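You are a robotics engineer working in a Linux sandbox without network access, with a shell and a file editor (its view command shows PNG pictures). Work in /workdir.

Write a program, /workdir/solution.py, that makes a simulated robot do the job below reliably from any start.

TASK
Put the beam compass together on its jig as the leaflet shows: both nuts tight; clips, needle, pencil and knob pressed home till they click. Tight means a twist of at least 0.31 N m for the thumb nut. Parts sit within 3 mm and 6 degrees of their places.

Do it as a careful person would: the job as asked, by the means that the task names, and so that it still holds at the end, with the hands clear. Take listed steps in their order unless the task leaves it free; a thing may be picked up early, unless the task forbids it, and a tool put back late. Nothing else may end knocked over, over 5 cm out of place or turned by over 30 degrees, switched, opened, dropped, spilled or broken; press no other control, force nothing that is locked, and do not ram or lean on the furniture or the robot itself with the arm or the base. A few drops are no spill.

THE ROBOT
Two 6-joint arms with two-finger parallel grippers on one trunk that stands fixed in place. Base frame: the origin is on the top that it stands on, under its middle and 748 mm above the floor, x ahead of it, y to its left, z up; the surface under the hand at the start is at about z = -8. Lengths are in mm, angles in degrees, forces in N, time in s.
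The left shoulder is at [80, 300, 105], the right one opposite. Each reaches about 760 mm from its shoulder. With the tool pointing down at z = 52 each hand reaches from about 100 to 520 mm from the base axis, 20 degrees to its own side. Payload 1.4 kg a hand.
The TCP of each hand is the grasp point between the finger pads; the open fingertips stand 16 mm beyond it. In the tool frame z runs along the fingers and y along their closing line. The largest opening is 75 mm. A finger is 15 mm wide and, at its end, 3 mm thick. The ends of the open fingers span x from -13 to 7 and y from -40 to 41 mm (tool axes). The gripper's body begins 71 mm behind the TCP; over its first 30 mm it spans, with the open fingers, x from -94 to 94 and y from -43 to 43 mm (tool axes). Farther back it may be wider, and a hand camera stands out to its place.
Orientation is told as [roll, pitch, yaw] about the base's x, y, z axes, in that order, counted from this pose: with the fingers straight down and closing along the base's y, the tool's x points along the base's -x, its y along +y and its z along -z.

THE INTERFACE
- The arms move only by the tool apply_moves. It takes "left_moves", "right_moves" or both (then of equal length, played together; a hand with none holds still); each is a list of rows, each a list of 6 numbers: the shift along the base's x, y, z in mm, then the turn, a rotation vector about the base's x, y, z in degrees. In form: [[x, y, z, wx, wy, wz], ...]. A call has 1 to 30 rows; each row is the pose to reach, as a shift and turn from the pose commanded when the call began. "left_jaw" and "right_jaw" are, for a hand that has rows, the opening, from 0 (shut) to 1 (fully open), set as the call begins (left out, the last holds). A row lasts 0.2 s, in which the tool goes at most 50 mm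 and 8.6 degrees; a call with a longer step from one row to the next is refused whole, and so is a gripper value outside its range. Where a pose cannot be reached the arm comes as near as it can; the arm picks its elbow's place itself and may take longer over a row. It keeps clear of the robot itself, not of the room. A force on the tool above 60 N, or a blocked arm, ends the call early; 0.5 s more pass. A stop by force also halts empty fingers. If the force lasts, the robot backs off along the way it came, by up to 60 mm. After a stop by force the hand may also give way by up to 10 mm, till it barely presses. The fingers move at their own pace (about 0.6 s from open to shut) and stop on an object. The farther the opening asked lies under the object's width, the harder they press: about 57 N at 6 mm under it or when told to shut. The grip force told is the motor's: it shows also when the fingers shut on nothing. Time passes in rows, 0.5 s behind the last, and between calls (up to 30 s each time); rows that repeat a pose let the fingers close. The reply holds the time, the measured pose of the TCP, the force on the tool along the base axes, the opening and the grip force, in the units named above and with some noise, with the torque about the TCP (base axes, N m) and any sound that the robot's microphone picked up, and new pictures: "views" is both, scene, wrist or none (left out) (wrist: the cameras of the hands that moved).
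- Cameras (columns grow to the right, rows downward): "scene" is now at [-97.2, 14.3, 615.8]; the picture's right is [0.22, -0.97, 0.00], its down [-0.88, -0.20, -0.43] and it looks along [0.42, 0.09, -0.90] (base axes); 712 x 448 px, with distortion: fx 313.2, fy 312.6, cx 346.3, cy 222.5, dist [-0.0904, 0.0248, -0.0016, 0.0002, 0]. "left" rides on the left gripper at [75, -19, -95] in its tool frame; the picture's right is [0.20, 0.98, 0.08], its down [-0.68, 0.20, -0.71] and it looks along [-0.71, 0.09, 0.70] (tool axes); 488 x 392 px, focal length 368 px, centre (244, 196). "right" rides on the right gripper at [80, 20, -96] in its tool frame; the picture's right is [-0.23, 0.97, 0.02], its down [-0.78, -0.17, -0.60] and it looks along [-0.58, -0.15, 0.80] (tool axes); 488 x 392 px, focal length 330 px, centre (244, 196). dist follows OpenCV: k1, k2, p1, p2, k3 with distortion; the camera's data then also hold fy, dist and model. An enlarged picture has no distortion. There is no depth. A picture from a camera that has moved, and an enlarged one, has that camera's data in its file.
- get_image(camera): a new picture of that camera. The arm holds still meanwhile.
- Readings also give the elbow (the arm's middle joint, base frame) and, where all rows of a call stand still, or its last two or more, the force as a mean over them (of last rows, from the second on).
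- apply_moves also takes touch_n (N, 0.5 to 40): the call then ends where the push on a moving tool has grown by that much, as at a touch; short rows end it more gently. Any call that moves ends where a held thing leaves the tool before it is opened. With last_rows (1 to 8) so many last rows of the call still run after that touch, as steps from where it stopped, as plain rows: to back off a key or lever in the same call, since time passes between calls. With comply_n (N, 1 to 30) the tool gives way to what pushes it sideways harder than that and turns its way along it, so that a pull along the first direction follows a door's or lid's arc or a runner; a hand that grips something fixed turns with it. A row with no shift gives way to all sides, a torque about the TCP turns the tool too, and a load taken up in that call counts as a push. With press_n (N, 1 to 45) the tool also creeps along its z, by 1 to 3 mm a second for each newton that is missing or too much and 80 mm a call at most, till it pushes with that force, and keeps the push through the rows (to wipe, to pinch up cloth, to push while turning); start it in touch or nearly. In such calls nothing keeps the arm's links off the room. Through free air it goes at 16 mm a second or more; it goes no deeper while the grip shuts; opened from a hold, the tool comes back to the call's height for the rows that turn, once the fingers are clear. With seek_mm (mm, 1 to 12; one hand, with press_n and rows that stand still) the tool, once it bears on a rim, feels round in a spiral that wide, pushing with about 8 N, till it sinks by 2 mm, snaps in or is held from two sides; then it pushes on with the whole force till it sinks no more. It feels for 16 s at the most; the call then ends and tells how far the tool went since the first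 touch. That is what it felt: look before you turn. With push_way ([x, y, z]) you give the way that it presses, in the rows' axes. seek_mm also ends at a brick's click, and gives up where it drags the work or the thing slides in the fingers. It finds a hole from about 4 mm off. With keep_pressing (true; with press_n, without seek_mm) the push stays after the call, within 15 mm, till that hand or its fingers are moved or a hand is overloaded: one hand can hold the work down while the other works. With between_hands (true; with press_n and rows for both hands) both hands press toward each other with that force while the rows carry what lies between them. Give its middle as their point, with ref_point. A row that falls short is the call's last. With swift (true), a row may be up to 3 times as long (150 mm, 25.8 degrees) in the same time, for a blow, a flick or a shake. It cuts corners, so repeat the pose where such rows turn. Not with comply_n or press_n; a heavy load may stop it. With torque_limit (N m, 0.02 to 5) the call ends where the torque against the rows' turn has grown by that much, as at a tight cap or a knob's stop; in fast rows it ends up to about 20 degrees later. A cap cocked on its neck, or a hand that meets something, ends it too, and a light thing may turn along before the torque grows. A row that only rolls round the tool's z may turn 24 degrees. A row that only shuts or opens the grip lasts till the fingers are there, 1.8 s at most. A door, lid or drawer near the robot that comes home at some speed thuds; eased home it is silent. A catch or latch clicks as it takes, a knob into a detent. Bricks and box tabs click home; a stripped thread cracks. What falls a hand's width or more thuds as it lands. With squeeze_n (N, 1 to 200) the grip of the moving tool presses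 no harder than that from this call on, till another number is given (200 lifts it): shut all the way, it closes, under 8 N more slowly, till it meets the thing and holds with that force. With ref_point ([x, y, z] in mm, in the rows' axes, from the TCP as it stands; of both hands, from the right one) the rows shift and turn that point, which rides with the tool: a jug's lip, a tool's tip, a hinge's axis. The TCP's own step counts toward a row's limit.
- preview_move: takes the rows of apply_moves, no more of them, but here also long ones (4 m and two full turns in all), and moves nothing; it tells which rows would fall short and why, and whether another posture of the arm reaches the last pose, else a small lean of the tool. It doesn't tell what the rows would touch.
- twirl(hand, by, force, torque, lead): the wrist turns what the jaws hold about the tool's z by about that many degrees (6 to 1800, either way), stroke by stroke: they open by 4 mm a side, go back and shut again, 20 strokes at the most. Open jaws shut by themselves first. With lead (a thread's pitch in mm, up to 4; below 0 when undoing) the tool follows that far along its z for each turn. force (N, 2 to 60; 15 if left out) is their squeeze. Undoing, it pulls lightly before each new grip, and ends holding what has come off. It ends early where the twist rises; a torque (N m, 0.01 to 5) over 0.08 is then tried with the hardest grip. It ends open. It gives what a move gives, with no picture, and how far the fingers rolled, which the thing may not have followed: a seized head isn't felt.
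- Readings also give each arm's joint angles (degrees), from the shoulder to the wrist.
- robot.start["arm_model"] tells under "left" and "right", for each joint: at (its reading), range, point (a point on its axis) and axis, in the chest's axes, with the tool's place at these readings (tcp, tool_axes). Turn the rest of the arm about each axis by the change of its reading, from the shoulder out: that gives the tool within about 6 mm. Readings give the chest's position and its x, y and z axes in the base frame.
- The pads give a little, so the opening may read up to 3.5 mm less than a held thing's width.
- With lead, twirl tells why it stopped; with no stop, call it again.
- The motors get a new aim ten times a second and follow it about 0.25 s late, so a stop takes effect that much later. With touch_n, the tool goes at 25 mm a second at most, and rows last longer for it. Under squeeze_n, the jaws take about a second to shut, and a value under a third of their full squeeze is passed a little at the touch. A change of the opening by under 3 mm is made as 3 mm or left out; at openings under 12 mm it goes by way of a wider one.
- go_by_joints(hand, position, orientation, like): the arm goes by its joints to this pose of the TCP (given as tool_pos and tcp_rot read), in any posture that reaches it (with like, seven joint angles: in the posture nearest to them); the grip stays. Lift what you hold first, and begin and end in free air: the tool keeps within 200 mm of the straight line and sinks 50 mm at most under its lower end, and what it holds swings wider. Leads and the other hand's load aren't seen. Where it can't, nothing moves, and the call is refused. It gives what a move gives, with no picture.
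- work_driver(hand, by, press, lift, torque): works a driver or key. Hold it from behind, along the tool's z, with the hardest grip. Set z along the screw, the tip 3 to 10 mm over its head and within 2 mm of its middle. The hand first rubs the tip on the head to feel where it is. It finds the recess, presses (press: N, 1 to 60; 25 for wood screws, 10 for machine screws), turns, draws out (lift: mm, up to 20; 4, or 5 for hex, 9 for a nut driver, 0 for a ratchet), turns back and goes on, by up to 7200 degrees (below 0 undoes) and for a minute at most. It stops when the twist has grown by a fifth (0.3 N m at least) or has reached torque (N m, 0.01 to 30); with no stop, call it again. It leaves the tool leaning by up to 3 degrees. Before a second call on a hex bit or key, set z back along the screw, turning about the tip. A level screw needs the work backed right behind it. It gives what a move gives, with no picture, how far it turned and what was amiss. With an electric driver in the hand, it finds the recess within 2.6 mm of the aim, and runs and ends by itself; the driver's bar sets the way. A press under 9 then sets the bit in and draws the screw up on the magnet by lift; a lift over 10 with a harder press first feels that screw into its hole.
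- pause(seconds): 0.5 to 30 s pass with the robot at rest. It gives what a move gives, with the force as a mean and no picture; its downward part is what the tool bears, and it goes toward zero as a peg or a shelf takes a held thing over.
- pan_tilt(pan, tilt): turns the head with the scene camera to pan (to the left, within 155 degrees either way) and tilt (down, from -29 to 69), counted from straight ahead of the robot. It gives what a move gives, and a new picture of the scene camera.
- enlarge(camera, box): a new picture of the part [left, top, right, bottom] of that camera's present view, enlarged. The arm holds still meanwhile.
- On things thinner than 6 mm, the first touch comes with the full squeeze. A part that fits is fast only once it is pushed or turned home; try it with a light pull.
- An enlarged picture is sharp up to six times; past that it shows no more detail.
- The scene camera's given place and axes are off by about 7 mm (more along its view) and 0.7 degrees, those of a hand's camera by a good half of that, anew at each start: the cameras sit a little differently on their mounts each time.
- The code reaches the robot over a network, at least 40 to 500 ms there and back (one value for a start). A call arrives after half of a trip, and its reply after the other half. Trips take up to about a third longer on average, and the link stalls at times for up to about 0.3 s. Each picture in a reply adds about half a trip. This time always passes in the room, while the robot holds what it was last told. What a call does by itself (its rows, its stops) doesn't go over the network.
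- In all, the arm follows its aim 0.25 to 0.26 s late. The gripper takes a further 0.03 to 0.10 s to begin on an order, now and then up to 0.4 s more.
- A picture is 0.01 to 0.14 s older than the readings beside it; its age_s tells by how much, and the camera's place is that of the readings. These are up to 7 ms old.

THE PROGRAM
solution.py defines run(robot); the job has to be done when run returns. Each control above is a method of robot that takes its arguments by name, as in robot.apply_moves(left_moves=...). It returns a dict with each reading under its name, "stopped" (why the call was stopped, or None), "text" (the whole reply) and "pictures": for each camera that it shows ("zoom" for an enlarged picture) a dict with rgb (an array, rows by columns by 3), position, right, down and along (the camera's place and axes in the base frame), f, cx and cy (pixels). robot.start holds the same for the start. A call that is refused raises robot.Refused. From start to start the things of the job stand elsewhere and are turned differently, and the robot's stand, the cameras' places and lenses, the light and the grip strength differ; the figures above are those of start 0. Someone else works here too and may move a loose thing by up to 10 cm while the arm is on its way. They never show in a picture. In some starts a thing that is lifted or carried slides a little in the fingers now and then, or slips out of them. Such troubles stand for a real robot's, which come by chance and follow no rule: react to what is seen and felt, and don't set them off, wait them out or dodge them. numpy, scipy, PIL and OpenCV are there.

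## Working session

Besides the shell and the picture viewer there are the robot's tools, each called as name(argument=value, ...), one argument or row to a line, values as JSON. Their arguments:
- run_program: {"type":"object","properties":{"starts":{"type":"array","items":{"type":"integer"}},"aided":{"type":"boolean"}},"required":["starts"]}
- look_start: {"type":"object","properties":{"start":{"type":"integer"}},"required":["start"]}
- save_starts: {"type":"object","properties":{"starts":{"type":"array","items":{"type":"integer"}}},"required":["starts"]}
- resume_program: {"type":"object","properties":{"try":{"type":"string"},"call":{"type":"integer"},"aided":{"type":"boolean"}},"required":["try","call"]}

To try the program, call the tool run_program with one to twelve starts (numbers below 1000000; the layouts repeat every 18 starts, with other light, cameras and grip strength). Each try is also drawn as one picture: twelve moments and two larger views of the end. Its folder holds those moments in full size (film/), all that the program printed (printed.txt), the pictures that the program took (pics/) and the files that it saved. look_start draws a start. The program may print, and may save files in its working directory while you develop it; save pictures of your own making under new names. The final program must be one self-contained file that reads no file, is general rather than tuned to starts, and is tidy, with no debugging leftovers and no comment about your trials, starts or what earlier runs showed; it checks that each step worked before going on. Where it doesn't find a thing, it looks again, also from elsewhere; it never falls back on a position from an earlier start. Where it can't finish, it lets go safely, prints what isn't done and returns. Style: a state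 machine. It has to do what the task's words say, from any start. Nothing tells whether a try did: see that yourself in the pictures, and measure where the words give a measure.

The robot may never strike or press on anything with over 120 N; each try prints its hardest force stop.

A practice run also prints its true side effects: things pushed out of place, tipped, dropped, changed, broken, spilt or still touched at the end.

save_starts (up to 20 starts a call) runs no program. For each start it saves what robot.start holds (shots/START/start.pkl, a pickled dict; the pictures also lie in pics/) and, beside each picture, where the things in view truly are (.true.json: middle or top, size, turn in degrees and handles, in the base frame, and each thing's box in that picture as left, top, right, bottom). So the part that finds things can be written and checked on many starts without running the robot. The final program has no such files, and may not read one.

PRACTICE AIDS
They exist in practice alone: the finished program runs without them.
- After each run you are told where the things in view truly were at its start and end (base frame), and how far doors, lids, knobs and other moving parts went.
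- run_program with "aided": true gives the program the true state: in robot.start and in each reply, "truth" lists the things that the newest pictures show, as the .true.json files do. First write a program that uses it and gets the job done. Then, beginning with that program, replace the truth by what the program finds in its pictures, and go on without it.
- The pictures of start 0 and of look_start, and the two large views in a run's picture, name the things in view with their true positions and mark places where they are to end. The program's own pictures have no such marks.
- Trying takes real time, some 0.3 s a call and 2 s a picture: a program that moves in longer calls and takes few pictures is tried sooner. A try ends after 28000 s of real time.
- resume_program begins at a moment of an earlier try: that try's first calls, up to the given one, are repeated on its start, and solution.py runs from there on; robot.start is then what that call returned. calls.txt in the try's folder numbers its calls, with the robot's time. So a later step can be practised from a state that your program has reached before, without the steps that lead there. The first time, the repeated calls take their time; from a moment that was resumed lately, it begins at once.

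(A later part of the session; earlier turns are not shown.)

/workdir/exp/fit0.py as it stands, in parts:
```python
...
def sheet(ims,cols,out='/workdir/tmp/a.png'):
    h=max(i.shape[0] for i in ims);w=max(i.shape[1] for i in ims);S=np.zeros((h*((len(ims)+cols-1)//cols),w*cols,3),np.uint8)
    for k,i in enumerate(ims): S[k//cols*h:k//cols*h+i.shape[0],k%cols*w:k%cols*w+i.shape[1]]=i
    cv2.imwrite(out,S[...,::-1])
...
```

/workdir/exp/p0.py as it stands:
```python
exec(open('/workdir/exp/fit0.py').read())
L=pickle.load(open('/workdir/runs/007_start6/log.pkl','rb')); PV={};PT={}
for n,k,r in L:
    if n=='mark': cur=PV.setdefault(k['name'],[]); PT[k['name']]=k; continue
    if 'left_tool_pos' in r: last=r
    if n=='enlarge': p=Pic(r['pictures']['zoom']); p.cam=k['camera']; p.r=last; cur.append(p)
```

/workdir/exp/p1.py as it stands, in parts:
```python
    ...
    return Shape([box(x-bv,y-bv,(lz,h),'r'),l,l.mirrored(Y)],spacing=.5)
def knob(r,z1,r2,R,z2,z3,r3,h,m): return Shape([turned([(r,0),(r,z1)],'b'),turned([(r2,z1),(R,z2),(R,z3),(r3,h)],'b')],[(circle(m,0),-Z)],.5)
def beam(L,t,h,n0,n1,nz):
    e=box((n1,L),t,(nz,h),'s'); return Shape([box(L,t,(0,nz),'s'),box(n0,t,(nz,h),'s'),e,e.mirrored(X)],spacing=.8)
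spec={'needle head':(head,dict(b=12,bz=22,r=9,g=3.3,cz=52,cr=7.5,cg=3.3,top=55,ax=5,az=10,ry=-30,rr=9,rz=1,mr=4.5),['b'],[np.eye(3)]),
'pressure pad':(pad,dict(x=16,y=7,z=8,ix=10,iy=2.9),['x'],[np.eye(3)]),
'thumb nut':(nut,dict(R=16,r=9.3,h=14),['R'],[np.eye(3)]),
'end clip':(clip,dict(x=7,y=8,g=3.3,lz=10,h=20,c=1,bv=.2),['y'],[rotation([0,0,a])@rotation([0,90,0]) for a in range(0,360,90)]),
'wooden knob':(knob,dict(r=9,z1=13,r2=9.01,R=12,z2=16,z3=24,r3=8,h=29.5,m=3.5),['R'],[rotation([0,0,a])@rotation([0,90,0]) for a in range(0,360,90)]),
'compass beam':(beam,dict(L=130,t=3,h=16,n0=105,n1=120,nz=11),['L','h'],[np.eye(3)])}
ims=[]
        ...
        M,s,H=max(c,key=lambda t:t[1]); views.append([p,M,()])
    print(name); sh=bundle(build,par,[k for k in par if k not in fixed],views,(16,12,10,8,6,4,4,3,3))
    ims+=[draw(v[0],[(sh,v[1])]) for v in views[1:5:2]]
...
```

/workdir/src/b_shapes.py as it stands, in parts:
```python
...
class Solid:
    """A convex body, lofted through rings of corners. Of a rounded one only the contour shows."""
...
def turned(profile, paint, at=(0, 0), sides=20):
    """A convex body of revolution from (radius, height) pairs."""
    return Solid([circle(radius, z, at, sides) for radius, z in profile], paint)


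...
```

View /workdir/tmp/a.png

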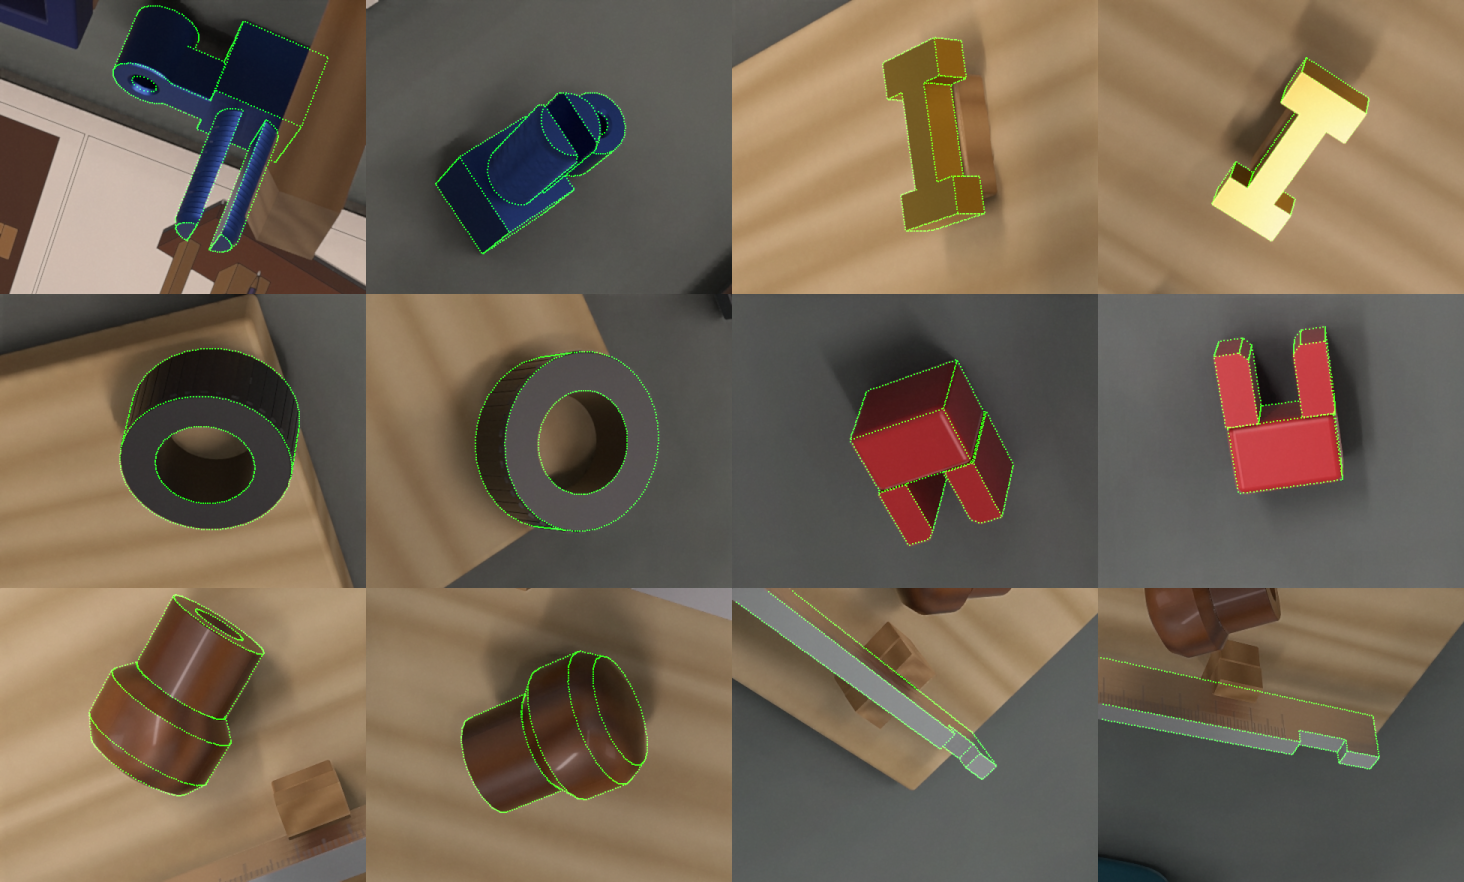

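```bash
cd /workdir; export OMP_NUM_THREADS=1; python3 - <<'EOF'
s=open('exp/p1.py').read()
s=s.replace("rz=1,mr=4.5),['b']","rz=3.5,mr=3.7),['b','top']").replace("iy=2.9),['x']","iy=2.9),['x','z']").replace("h=14),['R']","h=14),['R','h']").replace("bv=.2),['y']","bv=.2),['y','h']").replace("m=3.5),['R']","m=4.7),['R','h']").replace("['L','h']","['L','h','t']")
s=s.replace("def knob(r,z1,r2,R,z2,z3,r3,h,m)","def knob(r,z1,r2,R,z2,z3,r3,z4,h,m)").replace("turned([(r2,z1),(R,z2),(R,z3),(r3,h)],'b')","Solid(turned([(r2,z1),(R,z2),(R,z3),(r3,z4),(.5,h)],'b').rings,'b',True)").replace("r3=8,","r3=9,z4=28,")
s=s.replace("(16,12,10,8,6,4,4,3,3)","(16,12,10,8,8,6,6,6,6,4,4,4,4,4,4,3,3)")
open('exp/p1.py','w').write(s)
EOF
python3 exp/p1.py 'needle head' 'pressure pad' 'thumb nut' 'end clip' 'wooden knob' 'compass beam'; python3 - <<'EOF'
exec(open('/workdir/exp/p0.py').read())
sheet([(255*(PV['gripper'][k].rgb/255)**.6).astype(np.uint8) for k in (0,2,6,1,3,5)],3)
EOF
```

```text
needle head
bz=21.39, r=8.90, g=3.29, cz=52.82, cr=7.84, cg=3.27, ax=5.92, az=9.42, ry=-30.16, rr=8.92, rz=3.23, mr=4.70 support [0.86 0.71 0.83 0.78 0.8  0.76]
pressure pad
y=7.09, ix=9.16, iy=2.95 support [0.86 0.81 0.8  0.88 0.86 0.53]
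thumb nut
r=9.34 support [0.87 0.84 0.81 0.89 0.81 0.84]
end clip
x=7.01, g=3.26, lz=10.23, c=1.19, bv=0.24 support [0.82 0.74 0.81 0.76 0.78]
wooden knob
r=8.98, z1=12.92, r2=8.76, z2=16.12, z3=24.21, r3=9.98, z4=27.79, m=4.71 support [0.89 0.86 0.85 0.89 0.7 ]
compass beam
n0=104.50, n1=119.43, nz=11.75 support [0.78 0.83 0.88 0.8  0.89 0.9 ]
```

View /workdir/tmp/a.png

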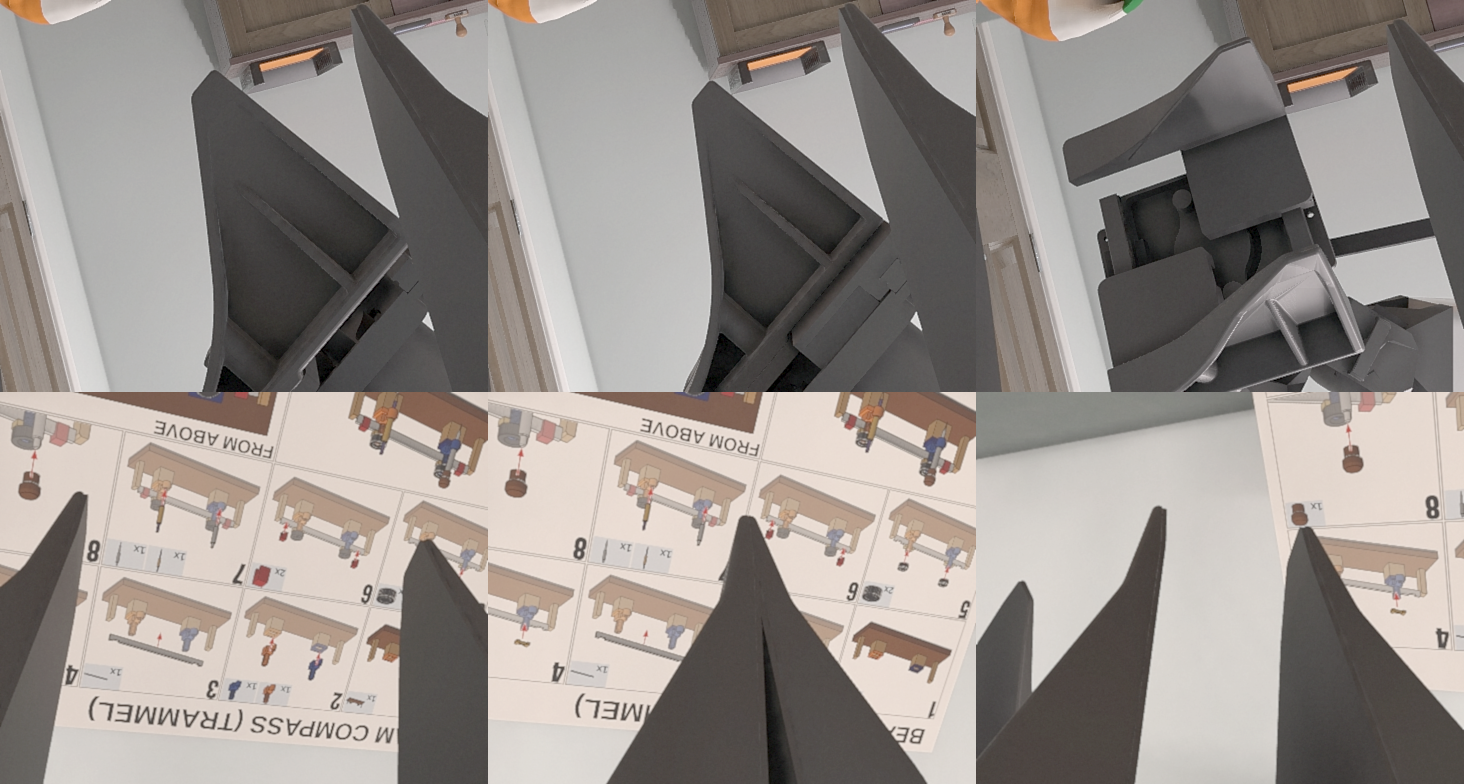

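```bash
cd /workdir && ls && ls src exp tools runs && cat src/a_geometry.py
```

```text
exp
pics
runs
shots
solution.py
src
start0
tmp
tools
exp:
e1.py
e2.py
e3.py
fit0.py
j1.py
j2.py
j3.py
k1.py
k2.py
lib0.py
p0.py
p1.py

runs:
002_start0
003_start0
005_start0
006_start0
006_start18
006_start24
006_start6
007_start6

src:
a_geometry.py
b_shapes.py

tools:
mont.py
truths.py
import math
from dataclasses import dataclass, field

import cv2
import numpy as np

cv2.setNumThreads(1)


# --------------------------------------------------------------------------- poses

X, Y, Z = np.eye(3)


def unit(v):
    v = np.asarray(v, float)
    return v / np.maximum(np.linalg.norm(v, axis=-1, keepdims=True), 1e-12)


def length(v):
    return float(np.linalg.norm(v))


def angle_between(a, b):
    return math.degrees(math.acos(np.clip(unit(a) @ unit(b), -1, 1)))


def rotation(vector):
    """Rotation matrix of a rotation vector in degrees."""
    return cv2.Rodrigues(np.radians(np.asarray(vector, float)))[0]


def rotation_vector(matrix):
    skew = np.array([matrix[2, 1] - matrix[1, 2], matrix[0, 2] - matrix[2, 0], matrix[1, 0] - matrix[0, 1]]) / 2
    sine, cosine = length(skew), (np.trace(matrix[:3, :3]) - 1) / 2
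    if cosine < -0.99:
        return np.degrees(cv2.Rodrigues(np.ascontiguousarray(matrix[:3, :3]))[0].ravel())
    return np.degrees(skew * (math.atan2(sine, cosine) / sine if sine > 1e-9 else 1))


def turn_onto(a, b):
    """The shortest turn, as a rotation vector, that takes direction a to direction b."""
    axis = np.cross(a, b)
    if length(axis) < 1e-9:
        axis = np.cross(a, X if abs(a[0]) < 0.9 * length(a) else Y)
    return unit(axis) * angle_between(a, b)


def frame(position=(0, 0, 0), turn=(0, 0, 0)):
    """A pose from a position and either a rotation vector or a rotation matrix."""
    pose = np.eye(4)
    pose[:3, :3] = turn if np.ndim(turn) == 2 else rotation(turn)
    pose[:3, 3] = position
    return pose


def inverse(pose):
    return frame(-pose[:3, :3].T @ pose[:3, 3], pose[:3, :3].T)


def carry(pose, points):
    return np.asarray(points, float) @ pose[:3, :3].T + pose[:3, 3]


def moved(pose, shift=(0, 0, 0), turn=(0, 0, 0)):
    """The pose shifted, and turned about its own origin, both in the outer axes."""
    return frame(pose[:3, 3] + shift, rotation(turn) @ pose[:3, :3])


def step_between(start, goal):
    """Shift and turn (six numbers) that take one pose to another."""
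    return np.r_[goal[:3, 3] - start[:3, 3], rotation_vector(goal[:3, :3] @ start[:3, :3].T)]


def blend(start, goal, share):
    step = step_between(start, goal) * share
    return moved(start, step[:3], step[3:])


# --------------------------------------------------------------------------- arm kinematics

HANDS = ("left", "right")
ARM_FOOT = {"left": np.array([60.0, 300.0, 105.0]), "right": np.array([60.0, -300.0, 105.0])}
LINKS = np.array([[0, 0, 0], [20, 0, 0], [0, 0, 264], [245, 0, 60], [0, 0, -74], [0, 0, 0]], float)
JOINT_AXES = (2, 1, 1, 1, 0, 2)
JOINT_RANGE = np.array([[-145, 145], [-88, 118], [-88, 85], [-178, -2], [-88, 88], [-118, 118]], float)
FINGERS_DOWN = np.diag([-1.0, 1.0, -1.0])
WRIST_TO_TOOL = frame((-44, 0, -166.3), FINGERS_DOWN)


def link_frames(hand, joints):
    """Frames of the six links and of the tool, (..., 7, 4, 4), for joint angles (..., 6)."""
    joints = np.radians(joints)
    steps = np.zeros(joints.shape + (4, 4)) + np.eye(4)
    steps[..., :3, 3] = LINKS
    pose, frames = frame(ARM_FOOT[hand]), []
    for k, axis in enumerate(JOINT_AXES):
        i, j = (axis + 1) % 3, (axis + 2) % 3
        step = steps[..., k, :, :]
        step[..., i, i] = step[..., j, j] = np.cos(joints[..., k])
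        step[..., j, i] = np.sin(joints[..., k])
        step[..., i, j] = -step[..., j, i]
        pose = pose @ step
        frames.append(pose)
    return np.stack(frames + [pose @ WRIST_TO_TOOL], axis=-3)


def tool_pose(hand, joints):
    return link_frames(hand, joints)[..., 6, :, :]


def joints_for(hand, poses):
    """Joint angles (elbow up) for tool poses, and by how many degrees they keep within their ranges."""
    wrist = poses @ inverse(WRIST_TO_TOOL)
    x, y, z = np.moveaxis(wrist[..., :3, 3] - ARM_FOOT[hand], -1, 0)
    swing = np.arctan2(y, x)
    cos, sin = np.cos(swing)[..., None], np.sin(swing)[..., None]
    ahead = cos * wrist[..., 0, :3] + sin * wrist[..., 1, :3]
    aside = cos * wrist[..., 1, :3] - sin * wrist[..., 0, :3]
    pitch = np.arctan2(ahead[..., 2], wrist[..., 2, 2])
    lean = -np.arcsin(np.clip(aside[..., 2], -1, 1))
    roll = np.arctan2(aside[..., 0], aside[..., 1])
    out = np.hypot(x, y) - LINKS[1, 0] - LINKS[4, 2] * np.sin(pitch)
    up = z - LINKS[4, 2] * np.cos(pitch)
    upper, fore, span = LINKS[2, 2], length(LINKS[3]), np.hypot(out, up)
    shoulder = np.arctan2(out, up) - np.arccos(np.clip((upper**2 + span**2 - fore**2) / (2 * upper * span), -1, 1))
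    elbow = np.arctan2(out - upper * np.sin(shoulder), up - upper * np.cos(shoulder)) - math.atan2(*LINKS[3, ::2])
    joints = np.degrees(np.stack([swing, shoulder, elbow - shoulder, pitch - elbow, lean, roll], axis=-1))
    margin = np.minimum(joints - JOINT_RANGE[:, 0], JOINT_RANGE[:, 1] - joints).min(axis=-1)
    return joints, np.minimum(margin, (upper + fore - span) / 2)
```

```bash
cd /workdir && cat src/b_shapes.py && cat exp/lib0.py && cat exp/fit0.py
```

```text
# --------------------------------------------------------------------------- shapes

class Solid:
    """A convex body, lofted through rings of corners. Of a rounded one only the contour shows."""

    def __init__(self, rings, paint, rounded=False):
        rings = np.asarray(rings, float)
        self.rings, self.paint, self.rounded = rings, paint, rounded
        self.corners = rings.reshape(-1, 3)
        following = np.roll(rings, -1, axis=1)
        middle = self.corners.mean(axis=0)
        sides = unit(np.cross(following[1:] - rings[:-1], rings[1:] - following[:-1]))
        sides *= np.sign(np.sum(sides * (rings[:-1] - middle), axis=-1, keepdims=True))
        caps = unit([np.cross(rings[k], following[k]).sum(axis=0) for k in (0, -1)])
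        caps *= np.sign(np.sum(caps * (rings[[0, -1], 0] - middle), axis=-1, keepdims=True))
        self.normals = np.vstack([sides.reshape(-1, 3), caps])
        self.offsets = (self.corners @ self.normals.T).max(axis=0)
        bands = np.concatenate([np.broadcast_to(caps[0], sides[:1].shape), sides,
                                np.broadcast_to(caps[1], sides[:1].shape)])
        around = np.stack([rings, following, bands[:-1], bands[1:]], axis=-2)
        along = np.stack([rings[:-1], rings[1:], sides, np.roll(sides, 1, axis=1)], axis=-2)
        self.edges = np.vstack([around.reshape(-1, 4, 3), along.reshape(-1, 4, 3)])

    def mirrored(self, axis):
        return Solid(self.rings * (1 - 2 * axis), self.paint, self.rounded)


def rectangle(xs, ys, z):
    (x0, x1), (y0, y1) = [(-v, v) if np.isscalar(v) else v for v in (xs, ys)]
    return [(x0, y0, z), (x1, y0, z), (x1, y1, z), (x0, y1, z)]


def circle(radius, z, at=(0, 0), sides=20):
    angles = np.arange(sides) * 2 * np.pi / sides
    radius *= 1 + (np.pi / sides) ** 2 / 3
    return np.c_[at[0] + radius * np.cos(angles), at[1] + radius * np.sin(angles), np.full(sides, z)]


def box(xs, ys, zs, paint):
    return Solid([rectangle(xs, ys, z) for z in zs], paint)


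def turned(profile, paint, at=(0, 0), sides=20):
    """A convex body of revolution from (radius, height) pairs."""
    return Solid([circle(radius, z, at, sides) for radius, z in profile], paint)


class Shape:
    """Convex solids joined to one thing, with points along its edges. Mouths are the rims of its bores."""

    def __init__(self, solids, mouths=(), spacing=1.5):
        self.solids, self.mouths = solids, [ring for ring, _ in mouths]
        self.corners = np.vstack([solid.corners for solid in solids])
        self.low, self.high = self.corners.min(axis=0), self.corners.max(axis=0)
        self.middle, self.radius = (self.low + self.high) / 2, length(self.high - self.low) / 2
        self.normals = np.vstack([solid.normals for solid in solids]).astype(np.float32)
        self.offsets = np.concatenate([solid.offsets for solid in solids]).astype(np.float32)
        self.starts = np.cumsum([0] + [len(solid.offsets) for solid in solids[:-1]])
        groups = [solid.edges for solid in solids]
        groups += [np.stack(np.broadcast_arrays(ring, np.roll(ring, -1, axis=0), facing, facing), axis=1)
                   for ring, facing in mouths]
        edges = np.vstack(groups)
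        owner = np.repeat(np.arange(len(groups)), [len(group) for group in groups])
        counts = self.sample_counts(np.linalg.norm(edges[:, 1] - edges[:, 0], axis=1), spacing)
        share = np.concatenate([(np.arange(n) + 0.5) / n for n in counts])[:, None]
        start, end, face_a, face_b = np.repeat(edges, counts, axis=0).transpose(1, 0, 2)
        points = start + share * (end - start)
        keep = self.exposed(points, face_a, face_b)
        self.points, self.tangents = points[keep], unit(end - start)[keep]
        self.face_a, self.face_b, self.owner = face_a[keep], face_b[keep], np.repeat(owner, counts)[keep]
        self.sharp = (np.sum(self.face_a * self.face_b, axis=1) < 0.87) | (self.owner >= len(solids))
        self.sharp &= ~np.isin(self.owner, [k for k, solid in enumerate(solids) if solid.rounded])

    @staticmethod
    def sample_counts(lengths, spacing):
        return np.maximum(1, np.round(lengths / spacing)).astype(int)

    def exposed(self, points, face_a, face_b):
        """Edge points that are neither buried in the shape nor on a flat seam between two solids."""
        keep = self.clearance(points) > -0.02
        open_side = np.zeros(len(points), bool)
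        for face, other in ((face_a, face_b), (face_b, face_a)):
            across = other - face * np.sum(face * other, axis=1, keepdims=True)
            onward = unit(across) * (np.linalg.norm(across, axis=1, keepdims=True) > 1e-6)
            open_side |= self.clearance(points - 0.1 * onward + 0.1 * face) > 0
            keep &= ~((self.clearance(points + 0.3 * onward - 0.02 * face) < 0)
                      & (self.clearance(points + 0.3 * onward + 0.02 * face) > 0) & onward.any(axis=1))
        return keep & open_side

    def clearance(self, points):
        """A lower bound of each point's distance from the shape, below zero inside it."""
        heights = self.normals @ np.asarray(points, np.float32).T - self.offsets[:, None]
        return np.min([part.max(axis=0) for part in np.split(heights, self.starts[1:])], axis=0)

    def hides(self, eye, points, grown=-0.1):
        """Whether the shape, grown by so much, stands between the eye and each point."""
        room = (self.offsets + grown - self.normals @ eye).astype(np.float32)[:, None]
        slope = self.normals @ (points - eye).astype(np.float32).T
        slope[slope == 0] = 1e-9
        cut = room / slope
        enter, leave = np.where(slope < 0, cut, 0), np.where(slope > 0, cut, 1)
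        hidden = np.zeros(len(points), bool)
        for a, b in zip(self.starts, np.r_[self.starts[1:], len(room)]):
            hidden |= enter[a:b].max(axis=0) < np.minimum(leave[a:b].min(axis=0), 1)
        return hidden

    def edges_seen(self, eye, most):
        """Indices of edge points that show from the eye, and which of them lie on a contour."""
        view = eye - self.points
        front_a, front_b = np.sum(self.face_a * view, axis=1) > 0, np.sum(self.face_b * view, axis=1) > 0
        index = np.flatnonzero((front_a != front_b) | (front_a & self.sharp))
        index = thinned(index, 2 * most)
        index = thinned(index[~self.hides(eye, self.points[index])], most)
        return index, (front_a != front_b)[index]


def thinned(items, most):
    return items if len(items) <= most else items[np.linspace(0, len(items) - 1, most).astype(int)]
import numpy as np, pickle, time, os, cv2
from scipy.spatial.transform import Rotation as Rot
D=np.diag([-1.,1,-1])
def T(R=None,p=None):
    M=np.eye(4)
    if R is not None: M[:3,:3]=R
    if p is not None: M[:3,3]=p
    return M
def rv(v): return Rot.from_rotvec(np.radians(v)).as_matrix()
def logR(R): return np.degrees(Rot.from_matrix(R).as_rotvec())
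def pose(r,h): return T(Rot.from_euler('xyz',r[h+'_tcp_rot'],degrees=True).as_matrix()@D,r[h+'_tool_pos'])
def P(p,rpy): return T(Rot.from_euler('xyz',rpy,degrees=True).as_matrix()@D,p)
class Rec:
    def __init__(s,robot):
        s.robot=robot; s.r=robot.start; s.log=[('start',{},robot.start)]
    def call(s,n,**k):
        r=getattr(s.robot,n)(**k)
        if 'left_tool_pos' in r: s.r=r
        s.log.append((n,k,r)); return r
    def move(s,h,G,step=30,ang=6,hold=1,**k):
        C=pose(s.r,h); dp=G[:3,3]-C[:3,3]; w=logR(G[:3,:3]@C[:3,:3].T)
        return s.shift(h,dp,w,step,ang,hold,**k)
    def shift(s,h,dp,w=(0,0,0),step=30,ang=6,hold=1,**k):
        dp=np.array(dp,float); w=np.array(w,float)
        n=int(max(1,np.ceil(np.linalg.norm(dp)/step),np.ceil(np.linalg.norm(w)/ang)))
        parts=int(np.ceil(n/(30-hold))); m=int(np.ceil(n/parts))
        for _ in range(parts):
            rows=[[float(v) for v in np.r_[dp,w]/parts*(i+1)/m] for i in range(m)]
            r=s.call('apply_moves',**{h+'_moves':rows+[rows[-1]]*hold},**k)
            if r['stopped']: print('stopped',r['stopped']); break
        return r
    def show(s,h,tag=''):
        r=s.r; print(tag,r['time_s'],r[h+'_tool_pos'],r[h+'_tcp_rot'],'F',r[h+'_wrist_force'],r[h+'_moment'],'q',r[h+'_joint angles'],'o',r[h+'_opening'],r[h+'_gripper_force'])
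    def save(s,name='log.pkl'): pickle.dump(s.log,open(name,'wb'))
def Rz(a): return rv([0,0,a])
def Ry(a): return rv([0,a,0])
def Rx(a): return rv([a,0,0])
LIM=np.array([[-145,145],[-88,118],[-88,85],[-178,-2],[-88,88],[-118,118]],float)
def ik(h,M):
    R=M[:3,:3]; W=M[:3,3]-166.3*R[:,2]-44*R[:,0]-[60,300 if h=='left' else -300,105]
    q1=np.degrees(np.arctan2(W[1],W[0])); A=Rz(-q1)@R@D
    phi,q5,q6=Rot.from_matrix(A).as_euler('YXZ',degrees=True)
    u=np.hypot(W[0],W[1])-20+74*np.sin(np.radians(phi)); v=W[2]+74*np.cos(np.radians(phi))
    L=np.hypot(245,60); d=np.hypot(u,v)
    if d>264+L-3: return None
    q2=np.degrees(np.arctan2(u,v)-np.arccos((264**2+d*d-L*L)/(2*264*d)))
    e=np.degrees(np.arctan2(u-264*np.sin(np.radians(q2)),v-264*np.cos(np.radians(q2)))-np.arctan2(245,60))
    q=np.array([q1,q2,e-q2,phi-e,q5,q6])
    if np.any(q<LIM[:,0]+3) or np.any(q>LIM[:,1]-3): return None
    return q
def fk(h,q):
    M=T(Rz(q[0]),[60,300 if h=='left' else -300,105])@T(Ry(q[1]),[20,0,0])@T(Ry(q[2]),[0,0,264])@T(Ry(q[3]),[245,0,60])@T(Rx(q[4]),[0,0,-74])@T(Rz(q[5]))@T(D,[-44,0,-166.3])
    return M
def jmove(R,h,G,**k):
    C=R.cmd[h]; q0=ik(h,C); q1=ik(h,G)
    n=1
    while True:
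        Ms=[fk(h,q0+(q1-q0)*i/n) for i in range(n+1)]
        if all(np.linalg.norm(a[:3,3]-b[:3,3])<35 and np.linalg.norm(logR(a[:3,:3]@b[:3,:3].T))<8 for a,b in zip(Ms,Ms[1:])): break
        n+=1
    Ms=Ms[1:]+[G]
    while Ms:
        ch=Ms[:30]; Ms=Ms[30:]
        rows=[[float(v) for v in np.r_[M[:3,3]-C[:3,3],logR(M[:3,:3]@C[:3,:3].T)]] for M in ch]
        r=R.call('apply_moves',**{h+'_moves':rows},**(k if not Ms else {})); C=ch[-1]
        if r['stopped']: print('STOP',r['stopped'])
    R.cmd[h]=G
    return r
def campose(p): return T(np.c_[p['right'],p['down'],p['along']],p['position'])
def proj(p,X):
    c=(np.atleast_2d(X)-p['position'])@np.c_[p['right'],p['down'],p['along']]
    xy=c[:,:2]/c[:,2:]
    if 'dist' in p:
        k=p['dist']; r2=(xy**2).sum(1,keepdims=True); xy=xy*(1+k[0]*r2+k[1]*r2*r2)
    return xy*p['f']+[p['cx'],p['cy']],c[:,2]
def zoom(R,cam,p,X,rad):
    uv,z=proj(p,X); u,v=uv[0]; H,W=p['rgb'].shape[:2]
    hh=min(max(rad*p['f']/z[0],H/12),H/2); hw=hh*W/H
    u=np.clip(u,hw,W-hw); v=np.clip(v,hh,H-hh)
    return R.call('enlarge',camera=cam,box=[int(u-hw),int(v-hh),int(u+hw),int(v+hh)])
# offline fitting tools for measuring shapes
import pickle,sys
for f in ('a_geometry','b_shapes'): exec(open(f'/workdir/src/{f}.py').read())
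from scipy.spatial.transform import Rotation as Rot
np.set_printoptions(precision=2,suppress=True,linewidth=170)
def rpose(r,h): return frame(r[h+'_tool_pos'],Rot.from_euler('xyz',r[h+'_tcp_rot'],degrees=True).as_matrix()@FINGERS_DOWN)
OPP=np.array([[.33,.33,.33],[1,-1,0],[-.4,-.4,.8]],np.float32)
class Pic:
    def __init__(s,p):
        s.rgb=p['rgb'];s.f=p['f'];s.c=np.array([p['cx'],p['cy']])-0.5
        u,_,vt=np.linalg.svd(np.c_[p['right'],p['down'],p['along']]); s.pose=frame(p['position'],u@vt)
        s.mask=None
    def proj(s,P): return P[...,:2]/P[...,2:]*s.f+s.c
    def im(s,sig): return cv2.transform(cv2.GaussianBlur(s.rgb.astype(np.float32),(0,0),sig),OPP)
def sample(pic,shape,M,most=400,occ=()):
    idx,cont=shape.edges_seen(inverse(M)[:3,3],100000)
    P=carry(M,shape.points[idx]); uv=pic.proj(P); H,W=pic.rgb.shape[:2]
    ok=(P[:,2]>20)&(uv[:,0]>3)&(uv[:,0]<W-4)&(uv[:,1]>3)&(uv[:,1]<H-4)
    if pic.mask is not None: ok[ok]&=pic.mask[uv[ok,1].astype(int),uv[ok,0].astype(int)]==0
    for sh,O in occ:
        I=inverse(O); ok&=~sh.hides(I[:3,3],carry(I,P),1.0)
    idx=thinned(idx[ok],most); P=carry(M,shape.points[idx]); uv=pic.proj(P)
    t=unit(pic.proj(P+0.1*shape.tangents[idx]@M[:3,:3].T)-uv); n=np.c_[-t[:,1],t[:,0]]
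    return idx,P,uv,n
def peaks(pic,uv,n,reach):
    st=max(1,reach/10); im=pic.im(0.6*st); K=int(np.ceil(reach/st))+2
    k=np.arange(-K,K+1)*st; t=np.c_[n[:,1],-n[:,0]]
    pr=[]
    for o in (-1.5,0,1.5):
        g=(uv[:,None]+k[None,:,None]*n[:,None]+o*st*t[:,None]).astype(np.float32)
        pr.append(cv2.remap(im,g,None,cv2.INTER_LINEAR,borderMode=cv2.BORDER_REPLICATE))
    p=sum(pr)/3; m=np.linalg.norm(p[:,2:]-p[:,:-2],axis=2); c=np.linalg.norm(pr[2]-pr[0],axis=2)[:,2:-2]/1.5
    a,b,d=m[:,:-2],m[:,1:-1],m[:,2:]
    pos=k[2:-2]+st*np.clip(0.5*(a-d)/np.minimum(a-2*b+d,-1e-6),-.5,.5)
    e=np.maximum(b*b-2*c*c,0)/(p[:,2:-2,0]+30)**2
    return pos,((b>a)&(b>=d))*e/(e+0.08**2)
def jac(pic,P,n,o):
    g=np.c_[n,-(n*P[:,:2]).sum(1)/P[:,2]]*pic.f/P[:,2:]
    return np.c_[g,np.radians(np.cross(P-o,g))]
def assign(pos,w,d,sig):
    k=w*np.exp(-.5*((pos-d[:,None])/sig)**2); s=k.sum(1)
    return (k*pos).sum(1)/(s+1e-9), s/(s+0.25)
def refine(pic,shape,M,reaches=(12,5,3),prior=(20,5),occ=()):
    for reach in reaches:
        idx,P,uv,n=sample(pic,shape,M,occ=occ)
        if len(idx)<10: return M,0,np.eye(6)*1e-6
        pos,w=peaks(pic,uv,n,reach); J=jac(pic,P,n,M[:3,3]); x=np.zeros(6)
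        for sig in np.geomspace(reach/2,max(.7,reach/8),8):
            y,W=assign(pos,w,J@x,sig); H=(J.T*W)@J/sig**2/8
            x=np.linalg.solve(H+np.diag(1/np.repeat(prior,3)**2.),(J.T*W)@y/sig**2/8)
        M=moved(M,x[:3],x[3:])
    return M,W.mean()/0.8,H
def coarse(pic,shape,M,R=48,st=3,rolls=(-6,-3,0,3,6),occ=()):
    im=cv2.resize(pic.im(0.5*st),None,fx=1/st,fy=1/st,interpolation=cv2.INTER_AREA)
    gx=cv2.Sobel(im,-1,1,0)/4;gy=cv2.Sobel(im,-1,0,1)/4; E=[]; r=R//st
    for a in np.arange(8)*np.pi/8:
        e=np.maximum(((gx*np.cos(a)+gy*np.sin(a))**2).sum(2)-2*((gy*np.cos(a)-gx*np.sin(a))**2).sum(2),0)/(im[...,0]+30)**2
        E.append(np.pad(e/(e+.2**2),r+1,constant_values=.15))
    E=np.lib.stride_tricks.sliding_window_view(np.array(E),(2*r+1,2*r+1),(1,2)); out=[]
    for ro in rolls:
        M1=frame(turn=[0,0,ro])@M; idx,P,uv,n=sample(pic,shape,M1,300,occ)
        if len(idx)<10: continue
        o=np.round(np.arctan2(n[:,1],n[:,0])/np.pi*8).astype(int)%8; q=np.round((uv+.5)/st-.5).astype(int)+1
        S=E[o,q[:,1],q[:,0]].mean(0); j,i=np.unravel_index(S.argmax(),S.shape); c=P.mean(0); c/=c[2]
        out.append((S.max(),frame(turn=turn_onto(c,c+np.r_[i-r,j-r,0]*st/pic.f))@M1))
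    return [m for s,m in sorted(out,key=lambda t:-t[0])]
def draw(pic,items,up=1):
    im=cv2.resize(pic.rgb,None,fx=up,fy=up,interpolation=cv2.INTER_CUBIC)
    for sh,M in items:
        idx,P,uv,n=sample(pic,sh,M,5000)
        for u,v in np.round((uv+.5)*up-.5).astype(int): im[v,u]=(0,255,0)
    return im
def sheet(ims,cols,out='/workdir/tmp/a.png'):
    h=max(i.shape[0] for i in ims);w=max(i.shape[1] for i in ims);S=np.zeros((h*((len(ims)+cols-1)//cols),w*cols,3),np.uint8)
    for k,i in enumerate(ims): S[k//cols*h:k//cols*h+i.shape[0],k%cols*w:k%cols*w+i.shape[1]]=i
    cv2.imwrite(out,S[...,::-1])
def shape_derivs(build,par,free):
    rec={}; oc,oe=Shape.sample_counts,Shape.exposed
    Shape.sample_counts=staticmethod(lambda l,s:rec.setdefault('c',oc(l,s)))
    Shape.exposed=lambda s,*a:rec['k'] if 'k' in rec else rec.setdefault('k',oe(s,*a))
    sh=build(**par); D=np.stack([(build(**{**par,k:par[k]+1e-3}).points-sh.points)/1e-3 for k in free],-1)
    Shape.sample_counts,Shape.exposed=staticmethod(oc),oe
    return sh,D
def bundle(build,par,free,views,reaches=(10,6,4,3,3),extra=None):
    """views: [pic,M,occ]; refines dims and per-view poses"""
    for reach in reaches:
        sh,D=shape_derivs(build,par,free); dat=[]
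        for v in views:
            idx,P,uv,n=sample(v[0],sh,v[1],900,v[2]); pos,w=peaks(v[0],uv,n,reach); J=jac(v[0],P,n,v[1][:3,3])
            dat.append((pos,w,J,np.einsum('ni,nik->nk',J[:,:3]@v[1][:3,:3],D[idx])))
        m=len(free); x=np.zeros(m+6*len(views))
        for sig in np.geomspace(reach/2,max(.8,reach/6),6):
            H=np.diag(np.r_[np.full(m,1/.7**2),np.full(6*len(views),.01)]); g=np.zeros(len(x)); sup=[]
            for i,(pos,w,J,Js) in enumerate(dat):
                ii=np.r_[:m,m+6*i:m+6*i+6]; A=np.c_[Js,J]; y,W=assign(pos,w,A@x[ii],sig)
                H[np.ix_(ii,ii)]+=(A.T*W)@A/sig**2/4; g[ii]+=(A.T*W)@y/sig**2/4; sup.append(W.mean()/.8)
            x=np.linalg.solve(H,g)
        for k,d in zip(free,x): par[k]+=d
        for i,v in enumerate(views): d=x[m+6*i:m+6*i+6]; v[1]=moved(v[1],d[:3],d[3:])
    sd=np.sqrt(np.diag(np.linalg.inv(H)))
    print(', '.join(f'{k}={par[k]:.2f}'+('?' if s>.3 else '') for k,s in zip(free,sd)),'support',np.array(sup))
    return build(**par)
JIG=dict(bv=1.0,bx=150,y0=-69,y1=41,bz=18,mat=3,sx=78,so=18,sz=50,rz=57,si=12.3,ro=18,p0=131.5,p1=143.5,py=10,pz=88,pc=84,pd=135)
def jig(bv,bx,y0,y1,bz,mat,sx,so,sz,rz,si,ro,p0,p1,py,pz,pc,pd):
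    S=[Solid([rectangle(bx,(y0,y1),mat),rectangle(bx,(y0,y1),bz-bv),rectangle(bx-bv,(y0+bv,y1-bv),bz)],'walnut',True)]
    H=[box((sx-so,sx+so),so,(bz,sz),'pine'),box((sx-ro,sx+ro),(si,ro),(sz,rz),'o'),box((sx-ro,sx+ro),(-ro,-si),(sz,rz),'o'),box((sx-ro,sx-si),si,(sz,rz),'o'),box((sx+si,sx+ro),si,(sz,rz),'o'),
       Solid([rectangle((p0,p1),py,bz),rectangle((p0,p1),py,pc),rectangle((pd,p1),py,pz)],'pine')]
    return Shape(S+H+[h.mirrored(X) for h in H],spacing=2.5)
```

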